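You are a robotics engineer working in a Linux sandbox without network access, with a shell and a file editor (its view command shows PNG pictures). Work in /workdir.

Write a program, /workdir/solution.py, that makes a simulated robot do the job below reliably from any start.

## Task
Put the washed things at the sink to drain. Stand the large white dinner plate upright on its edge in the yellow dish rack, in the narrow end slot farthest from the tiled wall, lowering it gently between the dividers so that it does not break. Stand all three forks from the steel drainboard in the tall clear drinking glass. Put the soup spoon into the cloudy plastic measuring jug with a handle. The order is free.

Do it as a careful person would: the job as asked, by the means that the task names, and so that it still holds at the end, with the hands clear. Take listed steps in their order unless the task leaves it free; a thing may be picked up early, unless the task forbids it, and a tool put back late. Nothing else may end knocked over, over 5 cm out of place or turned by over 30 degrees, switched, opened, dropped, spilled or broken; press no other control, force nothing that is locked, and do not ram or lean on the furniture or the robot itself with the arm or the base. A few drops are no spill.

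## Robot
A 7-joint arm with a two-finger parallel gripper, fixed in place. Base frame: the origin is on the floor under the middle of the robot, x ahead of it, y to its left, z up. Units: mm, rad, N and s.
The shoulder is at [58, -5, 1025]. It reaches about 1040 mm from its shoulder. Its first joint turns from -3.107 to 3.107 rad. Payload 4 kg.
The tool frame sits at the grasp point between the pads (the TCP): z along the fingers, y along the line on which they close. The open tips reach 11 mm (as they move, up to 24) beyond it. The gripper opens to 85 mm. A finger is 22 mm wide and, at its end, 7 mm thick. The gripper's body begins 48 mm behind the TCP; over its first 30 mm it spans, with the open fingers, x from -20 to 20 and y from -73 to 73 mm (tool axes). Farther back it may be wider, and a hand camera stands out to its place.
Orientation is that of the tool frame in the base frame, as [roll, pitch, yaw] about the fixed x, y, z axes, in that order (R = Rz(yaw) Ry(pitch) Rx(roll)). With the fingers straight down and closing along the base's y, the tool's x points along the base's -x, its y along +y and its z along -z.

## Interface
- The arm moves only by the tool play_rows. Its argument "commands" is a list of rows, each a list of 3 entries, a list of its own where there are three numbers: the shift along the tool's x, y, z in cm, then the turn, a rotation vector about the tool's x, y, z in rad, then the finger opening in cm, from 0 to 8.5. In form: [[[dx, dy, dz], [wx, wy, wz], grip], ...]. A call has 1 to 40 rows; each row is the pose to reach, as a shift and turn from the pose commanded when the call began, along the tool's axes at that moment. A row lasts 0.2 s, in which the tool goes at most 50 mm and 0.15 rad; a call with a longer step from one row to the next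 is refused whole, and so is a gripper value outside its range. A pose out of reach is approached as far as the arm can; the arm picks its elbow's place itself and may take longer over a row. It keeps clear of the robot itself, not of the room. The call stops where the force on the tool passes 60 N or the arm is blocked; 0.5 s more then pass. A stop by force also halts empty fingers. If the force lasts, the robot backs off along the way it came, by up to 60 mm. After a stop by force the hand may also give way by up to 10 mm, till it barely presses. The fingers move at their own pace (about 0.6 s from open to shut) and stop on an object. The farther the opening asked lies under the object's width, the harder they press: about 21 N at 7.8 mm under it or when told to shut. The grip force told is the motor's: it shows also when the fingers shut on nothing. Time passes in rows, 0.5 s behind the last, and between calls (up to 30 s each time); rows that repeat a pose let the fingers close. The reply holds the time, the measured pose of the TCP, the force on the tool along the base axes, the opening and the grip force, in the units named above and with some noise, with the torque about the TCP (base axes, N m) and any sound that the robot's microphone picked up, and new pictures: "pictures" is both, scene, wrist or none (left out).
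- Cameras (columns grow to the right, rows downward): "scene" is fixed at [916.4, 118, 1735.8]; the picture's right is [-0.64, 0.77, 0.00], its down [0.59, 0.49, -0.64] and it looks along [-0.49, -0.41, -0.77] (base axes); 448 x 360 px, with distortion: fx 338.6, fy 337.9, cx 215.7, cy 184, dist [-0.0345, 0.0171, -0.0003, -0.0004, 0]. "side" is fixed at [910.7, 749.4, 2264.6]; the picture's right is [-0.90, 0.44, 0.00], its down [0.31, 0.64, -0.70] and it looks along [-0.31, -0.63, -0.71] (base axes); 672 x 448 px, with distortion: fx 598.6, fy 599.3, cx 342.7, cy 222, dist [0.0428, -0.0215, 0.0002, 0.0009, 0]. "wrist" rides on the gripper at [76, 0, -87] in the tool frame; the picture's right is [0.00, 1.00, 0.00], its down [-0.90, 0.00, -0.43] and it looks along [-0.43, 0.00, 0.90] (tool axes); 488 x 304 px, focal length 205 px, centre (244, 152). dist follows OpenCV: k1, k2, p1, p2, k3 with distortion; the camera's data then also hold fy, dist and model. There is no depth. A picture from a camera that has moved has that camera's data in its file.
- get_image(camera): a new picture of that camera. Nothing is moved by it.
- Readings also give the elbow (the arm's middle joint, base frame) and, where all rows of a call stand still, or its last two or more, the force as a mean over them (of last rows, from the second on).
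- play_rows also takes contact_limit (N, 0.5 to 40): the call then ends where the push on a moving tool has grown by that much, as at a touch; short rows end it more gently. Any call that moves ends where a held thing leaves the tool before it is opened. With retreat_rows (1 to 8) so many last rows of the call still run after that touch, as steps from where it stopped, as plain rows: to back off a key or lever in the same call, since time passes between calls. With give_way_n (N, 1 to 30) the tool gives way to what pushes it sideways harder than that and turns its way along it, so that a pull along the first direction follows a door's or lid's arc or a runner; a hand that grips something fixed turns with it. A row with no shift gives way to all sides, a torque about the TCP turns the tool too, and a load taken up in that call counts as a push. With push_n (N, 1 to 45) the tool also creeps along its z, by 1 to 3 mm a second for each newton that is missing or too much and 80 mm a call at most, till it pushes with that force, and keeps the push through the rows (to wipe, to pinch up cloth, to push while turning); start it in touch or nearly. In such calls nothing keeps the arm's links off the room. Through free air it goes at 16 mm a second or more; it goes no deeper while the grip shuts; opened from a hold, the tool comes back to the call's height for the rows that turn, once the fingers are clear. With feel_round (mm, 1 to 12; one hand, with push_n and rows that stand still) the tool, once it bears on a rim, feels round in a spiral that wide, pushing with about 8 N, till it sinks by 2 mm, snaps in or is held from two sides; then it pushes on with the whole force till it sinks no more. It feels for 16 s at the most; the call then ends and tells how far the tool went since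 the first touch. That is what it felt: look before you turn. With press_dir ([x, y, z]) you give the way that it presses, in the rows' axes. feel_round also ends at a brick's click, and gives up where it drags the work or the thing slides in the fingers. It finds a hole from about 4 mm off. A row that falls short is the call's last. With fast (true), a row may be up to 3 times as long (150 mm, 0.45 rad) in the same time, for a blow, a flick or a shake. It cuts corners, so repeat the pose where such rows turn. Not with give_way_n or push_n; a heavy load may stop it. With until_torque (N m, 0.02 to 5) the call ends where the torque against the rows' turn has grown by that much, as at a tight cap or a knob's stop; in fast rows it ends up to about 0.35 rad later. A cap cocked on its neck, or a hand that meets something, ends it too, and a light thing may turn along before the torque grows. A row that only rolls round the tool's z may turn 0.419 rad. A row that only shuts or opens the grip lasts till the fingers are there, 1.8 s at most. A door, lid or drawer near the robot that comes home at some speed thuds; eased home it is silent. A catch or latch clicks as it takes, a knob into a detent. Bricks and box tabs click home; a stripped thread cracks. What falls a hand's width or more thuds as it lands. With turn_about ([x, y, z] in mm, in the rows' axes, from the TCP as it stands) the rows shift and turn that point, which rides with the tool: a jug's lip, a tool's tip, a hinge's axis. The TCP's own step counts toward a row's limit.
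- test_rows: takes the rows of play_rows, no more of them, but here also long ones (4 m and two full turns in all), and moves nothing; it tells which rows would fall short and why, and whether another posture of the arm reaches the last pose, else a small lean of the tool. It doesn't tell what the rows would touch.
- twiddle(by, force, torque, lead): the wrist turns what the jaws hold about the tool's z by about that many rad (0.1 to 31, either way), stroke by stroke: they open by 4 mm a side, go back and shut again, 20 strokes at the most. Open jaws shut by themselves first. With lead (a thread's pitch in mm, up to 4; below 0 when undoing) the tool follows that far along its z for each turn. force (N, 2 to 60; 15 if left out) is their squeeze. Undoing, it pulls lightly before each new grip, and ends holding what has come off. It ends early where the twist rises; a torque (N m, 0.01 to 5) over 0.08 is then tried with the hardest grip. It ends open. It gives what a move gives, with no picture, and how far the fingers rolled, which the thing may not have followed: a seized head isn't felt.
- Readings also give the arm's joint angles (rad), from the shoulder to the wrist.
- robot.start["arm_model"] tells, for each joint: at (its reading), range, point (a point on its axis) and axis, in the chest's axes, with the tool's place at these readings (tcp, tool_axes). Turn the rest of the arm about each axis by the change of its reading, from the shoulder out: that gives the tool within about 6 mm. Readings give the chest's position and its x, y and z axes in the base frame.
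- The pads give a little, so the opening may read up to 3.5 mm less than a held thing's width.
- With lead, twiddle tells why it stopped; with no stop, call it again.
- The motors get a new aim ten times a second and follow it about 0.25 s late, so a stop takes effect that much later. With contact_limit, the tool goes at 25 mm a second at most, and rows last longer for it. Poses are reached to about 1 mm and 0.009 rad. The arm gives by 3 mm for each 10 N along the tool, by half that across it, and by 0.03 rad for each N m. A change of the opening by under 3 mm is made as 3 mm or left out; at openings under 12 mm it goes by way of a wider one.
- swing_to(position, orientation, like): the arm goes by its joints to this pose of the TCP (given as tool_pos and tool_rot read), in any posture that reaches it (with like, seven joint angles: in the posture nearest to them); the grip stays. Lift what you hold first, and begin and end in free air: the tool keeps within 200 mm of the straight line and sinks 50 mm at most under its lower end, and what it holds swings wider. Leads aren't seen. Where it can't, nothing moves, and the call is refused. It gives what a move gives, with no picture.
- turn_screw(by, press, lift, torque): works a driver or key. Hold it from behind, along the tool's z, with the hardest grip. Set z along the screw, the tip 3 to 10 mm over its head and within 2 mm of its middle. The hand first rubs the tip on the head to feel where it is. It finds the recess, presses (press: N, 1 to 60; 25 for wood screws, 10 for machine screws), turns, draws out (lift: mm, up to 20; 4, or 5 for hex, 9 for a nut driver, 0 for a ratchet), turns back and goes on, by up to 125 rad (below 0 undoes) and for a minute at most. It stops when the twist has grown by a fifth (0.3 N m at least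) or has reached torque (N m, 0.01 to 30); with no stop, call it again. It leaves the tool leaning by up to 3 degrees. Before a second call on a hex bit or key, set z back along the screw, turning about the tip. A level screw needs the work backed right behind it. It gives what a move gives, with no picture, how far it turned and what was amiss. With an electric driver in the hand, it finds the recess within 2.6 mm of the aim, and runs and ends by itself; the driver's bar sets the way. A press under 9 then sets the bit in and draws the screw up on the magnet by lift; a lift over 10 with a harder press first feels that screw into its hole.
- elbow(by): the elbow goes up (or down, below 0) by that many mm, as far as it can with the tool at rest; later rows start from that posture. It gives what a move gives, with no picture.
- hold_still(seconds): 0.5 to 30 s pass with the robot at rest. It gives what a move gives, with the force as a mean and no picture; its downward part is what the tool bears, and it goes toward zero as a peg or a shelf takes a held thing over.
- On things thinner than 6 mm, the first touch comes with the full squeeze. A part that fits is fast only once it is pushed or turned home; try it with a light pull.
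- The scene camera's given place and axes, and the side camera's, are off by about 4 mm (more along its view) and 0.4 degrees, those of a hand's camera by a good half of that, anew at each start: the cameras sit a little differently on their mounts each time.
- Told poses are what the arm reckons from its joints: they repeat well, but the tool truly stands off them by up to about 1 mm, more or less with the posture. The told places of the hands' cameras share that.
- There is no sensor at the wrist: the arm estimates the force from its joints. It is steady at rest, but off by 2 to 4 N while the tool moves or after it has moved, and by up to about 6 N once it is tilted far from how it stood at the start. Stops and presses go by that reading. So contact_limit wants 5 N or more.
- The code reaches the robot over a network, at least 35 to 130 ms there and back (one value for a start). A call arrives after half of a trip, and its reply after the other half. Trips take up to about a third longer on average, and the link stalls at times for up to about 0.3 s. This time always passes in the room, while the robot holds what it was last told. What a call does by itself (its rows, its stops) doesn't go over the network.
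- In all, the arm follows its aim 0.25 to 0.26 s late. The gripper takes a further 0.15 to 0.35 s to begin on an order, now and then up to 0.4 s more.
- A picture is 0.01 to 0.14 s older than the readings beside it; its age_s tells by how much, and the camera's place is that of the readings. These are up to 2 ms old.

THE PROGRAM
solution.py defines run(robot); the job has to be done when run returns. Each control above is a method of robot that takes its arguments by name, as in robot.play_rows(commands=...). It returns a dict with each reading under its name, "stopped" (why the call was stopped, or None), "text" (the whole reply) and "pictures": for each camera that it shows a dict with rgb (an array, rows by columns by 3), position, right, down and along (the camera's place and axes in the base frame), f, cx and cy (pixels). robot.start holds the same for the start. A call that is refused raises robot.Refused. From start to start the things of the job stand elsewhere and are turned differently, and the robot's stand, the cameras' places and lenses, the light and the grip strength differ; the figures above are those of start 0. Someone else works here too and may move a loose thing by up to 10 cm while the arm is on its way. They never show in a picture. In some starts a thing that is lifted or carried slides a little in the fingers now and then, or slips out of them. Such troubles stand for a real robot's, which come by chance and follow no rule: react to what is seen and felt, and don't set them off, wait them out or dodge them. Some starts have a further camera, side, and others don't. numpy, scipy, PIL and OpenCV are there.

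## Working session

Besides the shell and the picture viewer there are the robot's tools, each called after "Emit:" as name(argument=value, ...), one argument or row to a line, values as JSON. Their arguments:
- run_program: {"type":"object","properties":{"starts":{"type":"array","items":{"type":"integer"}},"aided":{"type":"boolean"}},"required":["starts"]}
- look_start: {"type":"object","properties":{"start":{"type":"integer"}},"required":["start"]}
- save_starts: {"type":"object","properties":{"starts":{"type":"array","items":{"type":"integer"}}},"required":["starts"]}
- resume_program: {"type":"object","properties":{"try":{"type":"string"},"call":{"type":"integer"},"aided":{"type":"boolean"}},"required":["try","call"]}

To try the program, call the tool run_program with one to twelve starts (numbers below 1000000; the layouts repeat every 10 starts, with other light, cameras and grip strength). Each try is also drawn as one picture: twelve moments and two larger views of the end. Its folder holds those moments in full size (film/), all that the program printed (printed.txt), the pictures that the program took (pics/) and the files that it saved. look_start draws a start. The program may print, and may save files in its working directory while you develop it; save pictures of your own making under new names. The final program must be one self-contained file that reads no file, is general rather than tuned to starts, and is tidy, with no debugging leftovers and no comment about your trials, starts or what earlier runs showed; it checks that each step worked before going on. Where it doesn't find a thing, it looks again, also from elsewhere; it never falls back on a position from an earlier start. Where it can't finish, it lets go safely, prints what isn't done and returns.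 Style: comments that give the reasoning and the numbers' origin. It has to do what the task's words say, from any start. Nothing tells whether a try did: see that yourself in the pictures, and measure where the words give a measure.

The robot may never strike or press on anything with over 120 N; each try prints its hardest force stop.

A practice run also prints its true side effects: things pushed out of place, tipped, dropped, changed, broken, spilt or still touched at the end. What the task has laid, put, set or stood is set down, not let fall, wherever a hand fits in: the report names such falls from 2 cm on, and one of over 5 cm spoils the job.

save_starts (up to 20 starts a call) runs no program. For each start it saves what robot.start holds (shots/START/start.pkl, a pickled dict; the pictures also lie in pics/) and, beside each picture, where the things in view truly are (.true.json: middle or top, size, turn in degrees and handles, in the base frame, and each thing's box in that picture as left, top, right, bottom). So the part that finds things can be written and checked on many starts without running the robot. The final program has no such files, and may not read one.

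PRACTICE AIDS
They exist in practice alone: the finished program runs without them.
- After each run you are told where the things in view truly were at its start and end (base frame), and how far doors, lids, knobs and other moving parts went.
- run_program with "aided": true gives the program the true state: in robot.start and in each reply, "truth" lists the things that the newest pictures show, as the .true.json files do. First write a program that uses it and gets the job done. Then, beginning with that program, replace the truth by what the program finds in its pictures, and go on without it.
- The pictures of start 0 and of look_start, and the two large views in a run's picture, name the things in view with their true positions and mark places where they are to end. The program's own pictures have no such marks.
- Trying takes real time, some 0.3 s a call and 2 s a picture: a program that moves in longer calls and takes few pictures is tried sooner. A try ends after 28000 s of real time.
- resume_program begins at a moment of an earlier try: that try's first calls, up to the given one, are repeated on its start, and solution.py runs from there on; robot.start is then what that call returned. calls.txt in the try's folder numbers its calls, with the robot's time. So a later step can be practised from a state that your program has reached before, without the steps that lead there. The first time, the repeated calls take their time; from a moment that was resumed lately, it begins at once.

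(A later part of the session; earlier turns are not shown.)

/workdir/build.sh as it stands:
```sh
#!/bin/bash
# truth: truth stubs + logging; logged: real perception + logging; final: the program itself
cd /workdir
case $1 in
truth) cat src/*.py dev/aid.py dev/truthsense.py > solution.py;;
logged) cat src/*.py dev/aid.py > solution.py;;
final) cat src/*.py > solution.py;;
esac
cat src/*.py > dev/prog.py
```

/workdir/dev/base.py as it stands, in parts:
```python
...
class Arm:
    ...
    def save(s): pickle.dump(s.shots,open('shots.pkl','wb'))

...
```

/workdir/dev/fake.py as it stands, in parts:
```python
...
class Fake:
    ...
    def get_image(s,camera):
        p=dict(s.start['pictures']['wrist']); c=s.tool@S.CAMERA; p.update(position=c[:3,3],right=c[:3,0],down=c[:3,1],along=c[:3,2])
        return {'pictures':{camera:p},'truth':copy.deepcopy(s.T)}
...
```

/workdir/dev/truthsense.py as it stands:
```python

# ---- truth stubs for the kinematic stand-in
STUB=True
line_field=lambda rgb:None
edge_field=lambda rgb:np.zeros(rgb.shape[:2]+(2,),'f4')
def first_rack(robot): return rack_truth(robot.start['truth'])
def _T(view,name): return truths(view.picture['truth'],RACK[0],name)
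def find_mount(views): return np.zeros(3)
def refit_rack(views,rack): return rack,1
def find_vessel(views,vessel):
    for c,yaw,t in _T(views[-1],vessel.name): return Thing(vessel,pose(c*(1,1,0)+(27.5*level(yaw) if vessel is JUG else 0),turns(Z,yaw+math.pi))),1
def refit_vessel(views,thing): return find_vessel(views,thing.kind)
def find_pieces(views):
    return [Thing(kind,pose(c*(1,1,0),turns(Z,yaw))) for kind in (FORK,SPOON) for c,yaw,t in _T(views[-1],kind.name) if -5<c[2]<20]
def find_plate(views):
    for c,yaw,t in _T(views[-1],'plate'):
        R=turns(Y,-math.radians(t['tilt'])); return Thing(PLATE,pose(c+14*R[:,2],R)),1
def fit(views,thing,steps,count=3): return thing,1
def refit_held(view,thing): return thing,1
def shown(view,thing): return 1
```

```bash
cd /workdir && sed -n 351,680p src/80_job.py; cat src/10_sizes.py
```

```text
    def come_down(self, pick):
        """Bring the hand to 25 mm over its place at a piece. Returns the piece as seen from there."""
        self.arm.grip(pick.grip.opening)
        self.descend(pick.way[None], onward=pick.onward)
        return self.check_place(pick.piece, 14)

    def take(self, pick):
        """Pick a piece off the board."""
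        arm, kind = self.arm, pick.piece.kind
        piece = self.come_down(pick)
        self.feel_board(piece.where @ pick.grip.tool)
        lying = shifted(self.check_place(piece, 6).where, self.board * Z)
        arm.grip(0)
        # The handles are 7 to 19 mm wide.
        if not 5 < arm.gap < pick.grip.opening - 9:
            raise Trouble(f"the fingers have shut to {arm.gap:.0f} mm, which is not the {kind.name}'s width")
        # Closing has drawn the piece into the plane between the pads.
        seat = pick.grip.tool.copy()
        seat[[0, 2], 3] = (inverse(lying) @ arm.tool)[[0, 2], 3]
        self.taken = Thing(kind, inverse(seat))
        self.hold(self.taken)
        self.pieces = [other for other in self.pieces if other is not pick.piece]
        self.mark()
        self.move(*pick.way[[6, 0]] @ inverse(pick.way[7]) @ arm.aim, step=12)

    def drag(self, pick):
        """Draw a piece out of a place where the hand cannot close on it. Pressed with 10 N, it lies
        flat, clings to the pads and slides on the steel. The next survey shows how far it came."""
        arm = self.arm
        tool = self.come_down(pick).where @ pick.grip.tool
        self.move(shifted(tool, 10 * Z), contact_limit=8)
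        if arm.line(shifted(tool, (self.board - 5 - lowest_corner(tool, 0)) * Z), step=1, contact_limit=5):
            raise Trouble(f"the fingers do not find the {pick.piece.kind.name}")
        ahead, *up = pick.way[[9, 10, -1]] @ inverse(pick.way[7]) @ arm.aim
        self.move(arm.aim, ahead, step=8, push_n=10, press_dir=(-arm.aim[2, :3]).tolist())
        self.back, self.pieces = up, []
        self.move(*up, step=10)

    def lay_down(self):
        """Lay the held piece on a free part of the board where it is easy to take again.

        If its head has sagged, the hand comes from so much higher, and the board turns it back."""
        arm, kind = self.arm, self.held.kind
        tool, opening = inverse(self.taken.where), arm.gap + 10
        sag = np.linalg.norm(arm.load - covering(self.taken), axis=1).max()
        grip = Grip(shifted(tool, max(0, -lowest_corner(tool, opening)) * Z), opening, 0)
        x, y, heading = self.random.uniform((300, -200, 0), (600, 200, 2 * math.pi), (1500, 3)).T
        wheres = pose(np.column_stack([x, y, 0 * x]), turns(Z, heading))
        rooms = self.planner.hand_room(wheres, cutlery_balls(kind), ("counter",))
        fine = np.nonzero((rooms > 20) & over_board(place(wheres, [100 * X, -100 * X]), 20).all(-1))[0]
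        fine = fine[self.planner.sieve(wheres[fine, None] @ grip.tool, opening)][:50]
        spots = [Thing(kind, where) for where in wheres[fine]]
        again = self.stowing_picks(spots)
        ways, costs = [], []
        for spot, room in zip(spots, rooms[fine]):
            ease = min((pick.cost for pick in again if pick.piece is spot), default=20) + max(70 - room, 0) / 25
            for way in self.free_descents(spot, grip, hover=HOVER + sag):
                ways.append(way)
                costs.append(ease + self.descent_cost(spot, grip, way))
        self.descend(np.array(ways), np.array(costs))
        way = self.way
        # The first touch, of the piece or of the pads, ends the way down.
        arm.line(shifted(way[7], (self.board + 1) * Z), step=2, contact_limit=5)
        self.pieces.append(Thing(kind, way[7] @ inverse(grip.tool)))
        arm.grip(opening)
        self.hold(None)
        self.move(way[6], way[0])
        self.mark()

    def enter(self):
        """Bring the held piece half way into its vessel. Returns the whole way."""
        arm, kind = self.arm, self.held.kind
        self.check_seat()
        q, cost = self.onward(self.held)
        onward = q[np.argmin(cost + travel(arm.joints, q))] if len(q) else None
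        self.locate(kind.vessel, self.vessels[kind.vessel], onward)
        for _ in range(3):
            seat = self.held.where
            if not self.carry(*self.insertions(self.held)):
                raise Trouble(f"the arm cannot bring the {kind.name} into the {kind.vessel.name}")
            if self.check_seat() < 8:
                break
        path = self.way @ seat      # that of the piece, which stays as it is when the seat changes
        self.back = self.way[1::-1]
        self.move(*path[:2] @ inverse(self.held.where), step=10)
        self.check_seat()
        way = path @ inverse(self.held.where)
        self.back = way[2::-1]
        self.move(way[1], way[2], contact_limit=6)
        return way

    def stow(self):
        """Stand the held piece in its vessel."""
        arm, vessel = self.arm, self.held.kind.vessel
        way = self.enter()
        # Only from here does the camera show the vessel again. It mostly scores over 0.22
        # and an empty place mostly less; in doubt it is looked for anew.
        views = self.unveiled([arm.look()], jug=False)
        if fit(views, Thing(vessel, self.vessels[vessel]), (1, 1, 0, 0, 0, 0), 9)[1] < 0.22:
            self.move(way[1], way[0], step=10)
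            way = self.enter()
        try:
            self.move(shifted(way[3], 20 * Z), contact_limit=6)
            arm.line(way[3], step=1.5, contact_limit=5)     # the tip may touch down earlier
            arm.grip(30)
            self.hold(None)
        finally:
            if not self.held:
                self.stowed[vessel] += 1
                self.leaning[vessel] = math.atan2(way[3, 1, 2], way[3, 0, 2])
        self.back = [way[4], shifted(way[4], 50 * Z)]
        self.move(*self.back, step=10)
        self.mark()

    def advance(self, pieces):
        """Stow one of these pieces, or else bring one to a better place. Returns False if none can be got at."""
        if picks := self.stowing_picks(pieces):
            self.take(self.choose(picks))
            self.stow()
            self.failures = 0
        elif picks := [pick for piece in pieces for pick in self.picks(piece, shifting_grips(piece.kind))]:
            self.take(self.choose(picks))
            self.lay_down()
        elif picks := [pick for piece in pieces for pick in self.dragging_picks(piece)]:
            self.drag(self.choose(picks))
            self.failures += 1
        return bool(picks)

    def clear_board(self):
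        """One step with the cutlery. Returns True once a survey finds none lying."""
        if self.plate is None:
            self.look_at_rack()
        if self.held:
            self.lay_down()
            self.pieces = []
        if not self.pieces:
            self.survey()
            if not self.pieces:
                if any(self.missing(vessel) > 0 for vessel in WANTED):
                    self.failures += 3      # a whole survey has already looked from many sides
                    raise Trouble("a piece of cutlery is not to be seen")
                return True
        # Handles that stand out of the vessels bar ways to what lies behind them. So that comes
        # first and the spoon last, unless troubles hint that it is what hems a fork in.
        forks = [piece for piece in self.pieces if piece.kind.vessel is GLASS]
        groups = [self.urgent(), forks] if self.failures < 4 else []
        if not any(self.advance(pieces) for pieces in groups + [self.pieces]):
            raise Trouble("the hand cannot get at the cutlery that is left")
        return False

    # ---- the plate

    def plate_ways(self):
        """Ways of the tool from beside the plate's rim to its place in the slot, and their costs."""
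        flat = inverse(self.rack) @ pose(self.plate[:3, 3], axes(self.plate[:3, 2], self.rack[:3, 0]))
        ways, costs = [], []
        # Held steeper than the rim slopes, the lower finger's linkage can clear the hoops.
        # The best side is that over the aisle's front end, where the slot is.
        for azimuth, steeper in itertools.product(range(0, 360, 6), (6, 10, 14, 19, 25)):
            cost = steeper / 5 + abs(azimuth - 234) / 6
            azimuth, pitch = math.radians(azimuth), RIM_SLOPE + math.radians(steeper)
            grip = shifted(flat @ plate_grip(azimuth, pitch), 3 * Z)
            back = grip @ pose(-42 * Z)
            inward = self.rack @ np.concatenate([[shifted(back, 110 * Z), back], between(back, grip, 3),
                                                 [shifted(grip, 55 * Z)]])
            if self.planner.hand_room(inward, hand_balls(PLATE_OPENING), ("plate",)).min() < 3:
                continue
            load = carried(inverse(plate_grip(azimuth, RIM_SLOPE)), plate_balls())
            heading = azimuth - math.pi
            for x, y in ((90, -170), (40, -180), (40, -110)):
                stages = np.array([(heading, pitch, *grip[:2, 3]), (heading, math.pi / 2, x, y),
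                                   (-math.pi / 2, math.pi / 2, x, y),
                                   (-math.pi / 2, math.pi / 2 + RIM_SLOPE, 0, SLOT_BACK - 25)])
                steps = np.concatenate([np.linspace(a, b, 7)[1:] for a, b in zip(stages, stages[1:])])
                turning = self.rack @ np.array([hanging(*step, load) for step in steps])
                if self.planner.hand_room(turning, np.vstack([hand_balls(5), load]), ("plate",)).min() > 15:
                    down = shifted(turning[-1], -(RACK_TOP + 25 - RACK_FLOOR) * Z)
                    ways.append(np.concatenate([inward[[0, 1, 4, 5]], turning, [down]]))
                    costs.append(cost + min(self.failures, 3) * self.random.random())
        return np.reshape(ways, (-1, 23, 4, 4)), np.array(costs)

    def take_plate(self):
        """Close the fingers on the plate's rim. Returns the way on from there."""
        arm, plate = self.arm, Thing(PLATE, self.plate)
        arm.grip(PLATE_OPENING)
        if not self.carry(*self.plate_ways()):
            raise Trouble("the arm finds no way to take the plate")
        way = self.way
        self.back = way[1::-1]
        for stage, step in ((1, 20), (2, 3)):
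            plate, score = fit([arm.look()], plate, (1.5, 1.5, 1.5, 0.01, 0.01, 0), 5)
            shift = plate.where[:3, 3] - self.plate[:3, 3]
            if score < 0.45 or np.linalg.norm(shift) > 8:
                raise Trouble("the plate is no longer where it was")
            self.move(shifted(way[stage], shift), step=step, contact_limit=8)
        arm.grip(0)
        if not 2 < arm.gap < 12:
            raise Trouble("the fingers have not closed on the plate's rim")
        self.hold(Thing(PLATE, inverse(plate_grip(0, RIM_SLOPE))))
        self.planner.obstacles.pop("plate")
        return np.concatenate([[arm.aim], way[3:-1]])

    def lower_plate(self):
        """Set the plate down in the slot that it hangs over, with its back at the hoops."""
        arm = self.arm
        now = inverse(self.rack) @ arm.aim @ self.held.where
        upright = Rot.align_vectors([-Y], [now[:3, 2]])[0].as_matrix() @ now[:3, :3]

        def tool(clear, height):
            """The plate clear mm from the hoops behind it and height over the rack's floor."""
            middle = (0, SLOT_BACK - PLATE_DEPTH - clear, RACK_FLOOR + PLATE_RADIUS + height)
            return self.rack @ pose(middle, upright) @ inverse(self.held.where)

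        # The slot is 16 mm wider than the plate. If that meets a hoop, it tries to either side.
        for clear in (8, 3, 13):
            self.move(tool(clear, RACK_TOP + 10), step=8, rest=3)
            self.back = [arm.aim]
            if arm.line(tool(clear, 14), contact_limit=7):
                break
            self.check_grip()
        else:
            raise Trouble("the plate does not go into the slot")
        self.move(tool(2, 14), step=2, rest=3)
        # The floor takes over the plate's 5 N of weight.
        hanging_force = arm.force[2]
        for height in range(12, -20, -2):
            self.move(tool(2, height), step=1, rest=3)
            if arm.force[2] > hanging_force + 3:
                return
        raise Trouble("the plate does not reach the rack's floor")

    def rack_plate(self):
        """Stand the plate in the end slot. Returns True once it is seen standing there."""
        arm = self.arm
        self.look_at_rack()
        way = self.take_plate()
        try:
            self.move(shifted(way[0], 15 * Z), step=3, rest=0)
            self.move(way[1], step=8)
            self.check_seat()
            self.back = []
            self.move(*way[2:], step=15)
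            self.check_seat()
            self.lower_plate()
        except Trouble:
            if self.held:       # it goes back the way it came, to where it lay
                self.withdraw()
                nearest = np.argmin([sum(np.multiply(apart(tool, arm.aim), (1, 200))) for tool in way])
                arm.line(*way[max(nearest, 1):0:-1], step=15)
                arm.line(way[0], step=2, contact_limit=7)
                arm.grip(PLATE_OPENING)
                self.hold(None)
                self.back = self.way[1::-1]
            raise
        # Let go, it leans back over the hoops by 14 degrees, until its foot meets those in
        # front. It follows the rear finger there, so the hand opens little by little.
        hinge = self.rack @ pose((0, SLOT_BACK, HOOP_TOP))
        placed = hinge @ pose(turn=turns(X, -0.22)) @ inverse(hinge) @ arm.tool @ self.held.where
        for opening in range(13, 86, 8):
            arm.grip(opening)
        self.hold(None)
        self.plate = placed
        self.mark()
        self.back = [arm.aim @ pose(-130 * Z)]
        self.move(*self.back, step=10)
        views = [arm.look()]
        for _ in range(3):
            plate, score = fit(views, Thing(PLATE, placed), (5, 5, 3, 0.035, 0.035, 0), 7)
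            own = inverse(self.rack) @ plate.where
            # Between the hoops it can lean by 16 degrees at the most.
            if score > 0.4 and own[1, 2] < -0.93 and HOOP_Y[0] < own[1, 3] < HOOP_Y[1] and own[2, 3] < 150:
                return True
            views.append(self.peer(placed[:3, 3]))
        raise Trouble("the plate is not seen standing in the slot")

    # ---- the whole

    def withdraw(self):
        """After a trouble, get the hand back into free air the way it came."""
        arm = self.arm
        if self.held is None and arm.opening == 0 and arm.gap > 1:
            arm.grip(arm.gap + 14)
        for goal in self.back:
            if goal[2, 3] > arm.aim[2, 3] + 2:
                arm.line(goal, contact_limit=15)
        self.back = []

    def persist(self, step, patience):
        """Repeat a step until it is done. Returns False after so many troubles in a row."""
        self.failures = 0
        for _ in range(60):
            try:
                if step():
                    return True
            except Trouble as trouble:
                print(f"Trouble: {trouble}.")
                self.withdraw()
                self.failures += 1
                if self.failures >= patience:
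                    break
                if not self.held:
                    self.pieces = []
        return False

    def free_hand(self):
        """Lay down whatever piece is still held."""
        if self.held:
            self.lay_down()
        return True

    def work(self):
        """Do as much of the job as can be done, and tell what is left."""
        undone = []
        cleared = self.persist(self.clear_board, 12)
        for vessel, name in ((GLASS, "forks"), (JUG, "spoon")):
            if not cleared or self.stowed[vessel] < WANTED[vessel]:
                undone.append(f"{self.stowed[vessel]} of {WANTED[vessel]} {name} put into the {vessel.name}")
        if not (self.persist(self.free_hand, 4) and self.persist(self.rack_plate, 5)):
            undone.append("the plate does not stand in the end slot")
        if self.held:
            undone.append(f"there is no safe way to lay the {self.held.kind.name} down")
        print("Not done: " + "; ".join(undone) if undone else "All done.")


def run(robot):
    try:
        Job(robot).work()
    except Trouble as trouble:
        print(f"Nothing is done: {trouble}.")
# --------------------------------------------------------------------------
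# Sizes
# --------------------------------------------------------------------------

COUNTER = 850       # its height over the floor

# The rack: a square crate with two rows of hoops as dividers.
RACK_HALF, RACK_WALL, RACK_TOP, RACK_FLOOR = 227.5, 10, 100, 11
HOOP_X, HOOP_PITCH, HOOP_THICK, HOOP_TOP = (47, 157), 52, 8, 79
HOOP_Y = HOOP_PITCH * np.arange(-3.5, 4)
SLOT_BACK = HOOP_Y[1] - HOOP_THICK / 2      # the face of the hoop behind the end slot

# The drainboard, from the rack to the dishwasher and from its lip to the splashback.
BOARD_X, BOARD_Y = (RACK_HALF, 685), (-248, 315)

# The plate's own frame: the middle of its rim's upper edge, z out of the dish.
PLATE_RADIUS, PLATE_DEPTH, PLATE_FOOT = 125, 28, 76
RIM_SLOPE = math.radians(28)
PLATE = namedtuple("Plate", "name")("plate")

Vessel = namedtuple("Vessel", "name foot mouth height floor")
GLASS = Vessel("glass", 23, 30, 150, 11)
JUG = Vessel("jug", 38, 45, 131, 7)
JUG_HANDLE = [(48, 0, 110), (78, 0, 111), (91, 0, 95), (88, 0, 52), (76, 0, 40), (44, 0, 40)]   # 12 mm thick

# Cutlery as it lies, in its own frame: x toward the head, z up from the board.
# Each station gives x, half the width and the height of the upper face.
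Cutlery = namedtuple("Cutlery", "name stations vessel")
FORK = Cutlery("fork", np.array([(-98.5, 3, 2), (-92.5, 9.3, 2.7), (1, 3.5, 14.7), (22, 4.2, 9.5),
                                 (37, 12, 3.4), (50, 12.5, 2.8), (70, 12, 2.5), (98.5, 10.8, 7.5)]), GLASS)
SPOON = Cutlery("spoon", np.array([(-96, 3, 2), (-89, 9.3, 3.3), (6, 3.3, 14.7), (29, 4.5, 9.5),
                                   (39, 14, 8.5), (58, 20, 8.5), (82, 16, 10), (96.5, 4, 11)]), JUG)

# A piece that has slipped out may land face down. It then rests on its neck and its
# tip, with the handle 2 degrees up.
CUTLERY = [FORK, SPOON] + [
    Cutlery("upturned " + name, stations @ [(1, 0, -0.035), (0, 1, 0), (0, 0, -1)] + 17 * Z, vessel)
    for name, stations, vessel in (FORK, SPOON)]

Thing = namedtuple("Thing", "kind where")

# The ways in which cutlery comes to rest. Its arched neck also props it up on one edge,
# rolled by the angle at which the neck and the corners of both its ends meet the board.
RESTS = [Thing(kind, np.eye(4)) for kind in CUTLERY] + [
    Thing(kind, pose(7 * Z, turns(Y, -0.025) @ turns(X, math.radians(side * roll))) @ pose(-7 * Z))
    for kind, roll in ((FORK, 131), (SPOON, 148)) for side in (-1, 1)]

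WANTED = {GLASS: 3, JUG: 1}     # how many pieces belong in each vessel


def profile(kind, x):
    """Half width and height of a piece of cutlery at x."""
    return tuple(np.interp(x, kind.stations[:, 0], kind.stations[:, k]) for k in (1, 2))


def cutlery_balls(kind):
    """Spheres (x, y, z, radius) that cover a piece of cutlery."""
    x = np.linspace(kind.stations[0, 0] + 6, kind.stations[-1, 0] - 6, 12)
    half, top = profile(kind, x)
    return np.column_stack([x, 0 * x, top - 1, np.maximum(half, 7)])


def covering(piece):
    """Those spheres in the frame in which the piece is placed."""
    return carried(piece.where, cutlery_balls(piece.kind))


def vessel_balls(vessel):
    """Spheres that cover a vessel's body."""
    return np.array([(0, 0, z, vessel.mouth + 4) for z in np.linspace(15, vessel.height - 15, 5)])


def plate_balls():
    """Spheres that cover the plate's rim and foot."""
    ring = level(np.arange(24) * math.pi / 12)
    return np.vstack([np.column_stack([(PLATE_RADIUS - 4) * ring - 4 * Z, np.full(24, 5)]),
                      np.column_stack([PLATE_FOOT * ring[::2] - (PLATE_DEPTH - 5) * Z, np.full(12, 5)])])


def finger_tip(gap):
    """How far the tips reach past the TCP. The fingers swing on links of 57 mm,
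    which gives the told 11 mm when open and 24 mm when shut."""
    return 24 + 57.15 * (math.sqrt(1 - (gap / 114.3 - 0.103) ** 2) - 0.9947)


PAD_BALLS, FINGER_BALLS = 12, 32


def hand_balls(gap):
    """Spheres that cover the hand, in the tool's frame; those of the pads come first."""
    tip = finger_tip(gap)
    sides = list(itertools.product((-1, 1), (-1, 1)))
    balls = [(7 * a, b * (gap / 2 + 3.5), tip - back, 4.5) for a, b in sides for back in (4.5, 16, 28)]
    heel, knuckle = np.array([gap / 2 + 20, tip - 46]), np.array([55 + min(gap, 30) / 4, -65 - 0.27 * gap])
    for y, z in [(gap / 2 + 8, tip - 42), heel, (heel + knuckle) / 2, knuckle, (20, -62)]:
        balls += [(8 * a, b * y, z, 10) for a, b in sides]
    balls += [(0, side * 22, z, radius) for side in (-1, 1) for z, radius in ((-68, 22), (-92, 26))]
    balls += [(0, 0, z, 42) for z in range(-125, -300, -35)]
    balls += [(-44, 0, -102, 25), (56, 0, -113, 14), (84, 0, -100, 26)]     # plug box, strut, camera
    balls += [(60, y, -152, 23) for y in (-26, 0, 26)]                      # the arm's vision module
    return np.array(balls, float)
```

```bash
cd /workdir && ls runs | tail -20 && sed -n 598,628p runs/024_start117/calls.txt; cat runs/024_start117/printed.txt | head -40; cat dev/res117.py | head -60
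```

```text
021_start102
022_start102
023_start105
023_start106
023_start107
023_start108
023_start109
024_start110
024_start111
024_start112
024_start113
024_start114
024_start115
024_start116
024_start117
024_start118
024_start119
024_start120
024_start121
025_start117
598 1523.2 s play_rows
599 1523.3 s get_image
600 1527.9 s swing_to
601 1530.9 s swing_to
602 1534.0 s swing_to
603 1537.0 s swing_to
604 1537.1 s get_image
605 1542.9 s swing_to
606 1549.9 s swing_to
607 1552.5 s swing_to
608 1554.6 s swing_to
609 1557.5 s swing_to
610 1559.8 s swing_to
611 1562.4 s swing_to
612 1565.7 s swing_to
613 1566.7 s swing_to
614 1569.1 s swing_to
615 1572.7 s swing_to
616 1575.5 s swing_to
617 1578.3 s swing_to
618 1580.5 s swing_to
619 1582.9 s swing_to
620 1583.0 s get_image
621 1606.2 s swing_to
622 1609.4 s swing_to
623 1609.5 s get_image
624 1616.7 s play_rows
625 1620.0 s play_rows
626 1621.2 s play_rows
627 1624.0 s play_rows
628 1625.7 s play_rows
Trouble: the fork has slipped out of the fingers.
Trouble: the fork is no longer where it was.
Trouble: the spoon has slipped out of the fingers.
Trouble: the spoon does not sit in the fingers as it should.
Trouble: the spoon does not sit in the fingers as it should.
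Trouble: the spoon does not sit in the fingers as it should.
Trouble: the spoon has slipped out of the fingers.
Trouble: the spoon does not sit in the fingers as it should.
Trouble: the spoon does not sit in the fingers as it should.
Trouble: the spoon does not sit in the fingers as it should.
Trouble: the spoon does not sit in the fingers as it should.
Trouble: the spoon has slipped out of the fingers.
Trouble: the arm cannot bring the spoon into the jug.
Trouble: the spoon does not sit in the fingers as it should.
Not done: 3 of 3 forks put into the glass; 0 of 1 spoon put into the jug

# ---- resume of 024_start117: three forks are in the glass
def run(robot):
    np.set_printoptions(suppress=True,linewidth=200)
    print('START',robot.start.get('text','')[:900])
    old=pickle.load(open('/workdir/shots/7/start.pkl','rb')); r=robot.get_image(camera='scene')
    start={**old,**robot.start,'pictures':r['pictures'],'truth':r['truth']}
    instrument(); robot=logged(robot); type(robot).start=start; RACK[0]=pose((655,-191,850),turns(Z,math.radians(-135)))
    try:
        job=JOB[0]=Job(robot); arm=job.arm; arm.reframe(RACK[0]); arm.mount=np.array([-1.76,-1.05,2.07]); job.plate=pose((109,-28,109))
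        job.stowed[GLASS]=3; B=inverse(RACK[0])
        job.vessels[GLASS]=pose((B@pose((352,-343,850)))[:3,3]); job.vessels[JUG]=B@pose(np.array((534,-557,850))+27.5*level(math.radians(-153)),turns(Z,math.radians(27)))
        job.mark(); resumed(job)
    except Exception: log(traceback.format_exc(),True)
    finally:
        log(f'END pictures {len(SHOTS)}',True)
        pickle.dump([dict(p,rgb=None,png=cv2.imencode('.png',p['rgb'],[16,1])[1]) for p in SHOTS[:130]],open('shots.pkl','wb')); open('log.txt','w').write('\n'.join(LOG)+'\n')
def holding(job):
    arm=job.arm; log(f'joints {arm.joints} tool {arm.tool[:3].round(2).tolist()} gap {arm.gap}',True)
    if arm.gap>1:
        arm.opening=0; job.taken=Thing(SPOON,inverse(grip_on(SPOON,-60,42).tool)); job.hold(job.taken)
        def first():
            job.stow(); return True
        job.persist(first,1)
    job.persist(lambda: job.stowed[JUG]==1 or job.clear_board(),5)
```

```bash
cd /workdir && cat > solution.py <<'EOF'
def run(robot):
    s = robot.start
    print(s.get("text", "")[:1500])
    for k in ("stopped", "tool_pos", "tool_rot", "joint angles", "elbow", "contact_force", "finger_gap"):
        print(k, s.get(k))
    for cam in ("scene", "wrist", "side"):
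        try:
            robot.get_image(camera=cam)
        except Exception as e:
            print(cam, e)
EOF
```

```text
(no output)
```

Emit:
resume_program(
  try="024_start117",
  call=613,
)

```text
start 117: the program ran to its end; ended at 1566 s after 3 calls; force stops 0; side effects: wet spoon is still touched; spare burner is still touched; picture: runs/026_start117/film.png
truly, at the start (base frame, mm): dinner plate middle [558.0, -248.0, 945.0], turned -135.0 degrees; dish rack's front slot top [545.0, -80.0, 861.0], turned -135.0 degrees; fork middle [335.0, -629.0, 857.0], turned -66.0 degrees; tall glass middle [352.0, -343.0, 925.0], turned 9.0 degrees; fork middle [428.0, -440.0, 857.0], turned 76.0 degrees; fork middle [227.0, -437.0, 857.0], turned -135.0 degrees; soup spoon middle [183.0, -390.0, 857.0], turned -135.0 degrees; measuring jug middle [534.0, -557.0, 915.0], turned -153.0 degrees; dish rack middle [655.0, -191.0, 900.0], turned -135.0 degrees
truly, at the end (base frame, mm): dinner plate middle [558.0, -248.0, 945.0], turned -135.0 degrees; dish rack's front slot top [545.0, -80.0, 861.0], turned -135.0 degrees; fork middle [366.0, -338.0, 956.0], turned -150.0 degrees; tall glass middle [352.0, -343.0, 925.0], turned 8.0 degrees; fork middle [358.0, -341.0, 955.0], turned -153.0 degrees; fork middle [345.0, -347.0, 956.0], turned -153.0 degrees; soup spoon middle [574.0, -620.0, 1748.0], turned -81.0 degrees; measuring jug middle [534.0, -557.0, 915.0], turned -153.0 degrees; paella ring burner middle [508.0, -517.0, 2062.0], turned -135.0 degrees
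time: 1565.3
tool_pos: [556.5, -569.8, 1688.7]
tool_rot: [-0.684, -0.15, -3.007]
contact_force: [1.1, -0.2, -5.2]
ft_torque: [0.04, 0.5, 0.04]
finger_gap: 15.6
grip_force: 21.9
joint angles: [-0.731, 0.752, -0.047, 0.431, -0.552, -0.646, -0.415]
elbow: [270.0, -195.9, 1332.0]
chest position: [-0.0, 0.1, 1024.9]
chest axes: [[1.0, -0.0001, -0.0001], [0.0001, 1.0, 0.0003], [0.0001, -0.0003, 1.0]]
stops so far: 7
stopped: the arm was blocked (hand on something outside); the commanded pose is now the measured one
stopped the arm was blocked (hand on something outside); the commanded pose is now the measured one
tool_pos [556.5, -569.8, 1688.7]
tool_rot [-0.684, -0.15, -3.007]
joint angles [-0.731, 0.752, -0.047, 0.431, -0.552, -0.646, -0.415]
elbow [270.0, -195.9, 1332.0]
contact_force [1.1, -0.2, -5.2]
finger_gap 15.6
```

```bash
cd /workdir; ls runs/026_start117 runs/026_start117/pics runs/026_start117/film
```

```text
runs/026_start117:
calls.txt
film
film.png
pics
printed.txt
solution.py

runs/026_start117/film:
00_1537s.png
01_1537s.png
02_1537s.png
03_1565s.png
04_1565s.png
05_1565s.png
06_1565s.png
07_1565s.png
08_1565s.png
09_1566s.png
10_1566s.png
11_1566s.png

runs/026_start117/pics:
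675_scene.json
675_scene.png
676_wrist.json
676_wrist.png
677_side.json
677_side.png
```

View /workdir/runs/026_start117/film.png

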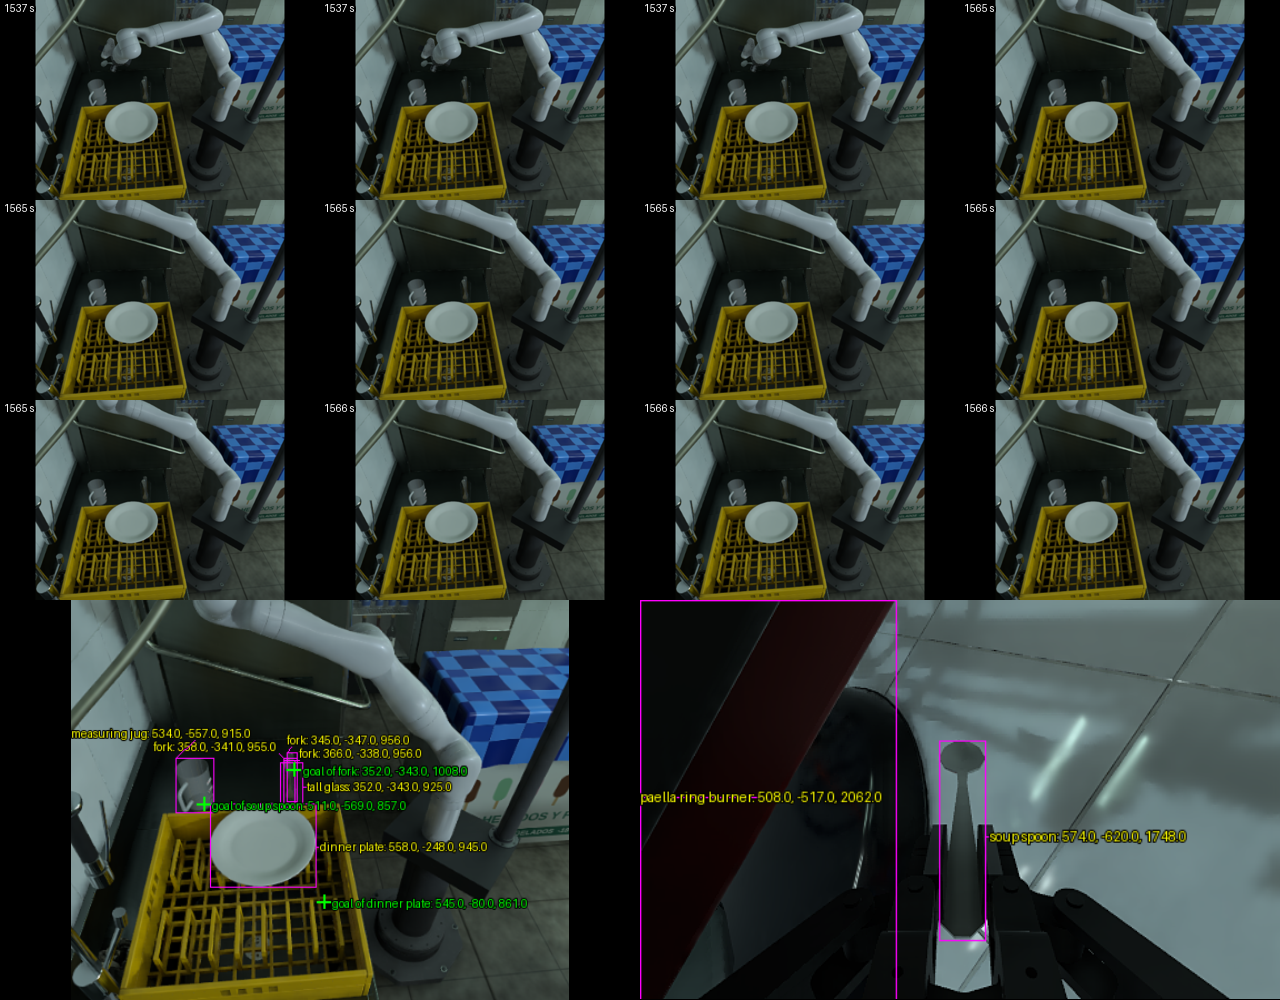

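```bash
cd /workdir && python3 -c "
from PIL import Image
import numpy as np
a=Image.open('runs/026_start117/pics/677_side.png').convert('RGB'); b=Image.open('runs/026_start117/pics/676_wrist.png').convert('RGB')
g=lambda im: Image.fromarray((255*(np.array(im)/255.)**0.6).astype('uint8'))
W=Image.new('RGB',(1344,896+608)); W.paste(g(a).resize((1344,896),Image.LANCZOS),(0,0)); W.paste(g(b).resize((976,608),Image.LANCZOS),(0,896)); W.save('viz/a.png')"; cat runs/026_start117/pics/677_side.json; cat runs/026_start117/pics/676_wrist.json; grep -l -i "burner" shots/*/pics/*.true.json | head; grep -h -i -o '.\{0,30\}burner.\{0,300\}' shots/*/pics/*.true.json | head -5; cat shots/*/pics/*.true.json | grep -o '"name": "[^"]*"' | sort | uniq -c
```

```text
{"position": [-219.2, -289.1, 1782.5], "right": [-0.1089, -0.994, 0.0], "down": [-0.7677, 0.0841, -0.6352], "along": [0.6315, -0.0692, -0.7723], "f": 517.4, "cx": 342.7, "cy": 222.0, "fy": 518.0, "dist": [0.0428, -0.0215, 0.0002, 0.0009, 0], "model": "radial", "age_s": 0.09}{"position": [463.9, -527.5, 1633.4], "right": [0.0092, -0.777, -0.6295], "down": [0.7937, 0.3886, -0.468], "along": [0.6082, -0.4953, 0.6202], "f": 204.9, "cx": 244.0, "cy": 152.0, "age_s": 0.091}     60 "name": "dinner plate"
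     15 "name": "dish rack"
     60 "name": "dish rack's front slot"
      6 "name": "dishwasher hood"
    180 "name": "fork"
     12 "name": "hood casing"
     60 "name": "measuring jug"
     60 "name": "soup spoon"
      3 "name": "spray gun lever"
     60 "name": "tall glass"
```

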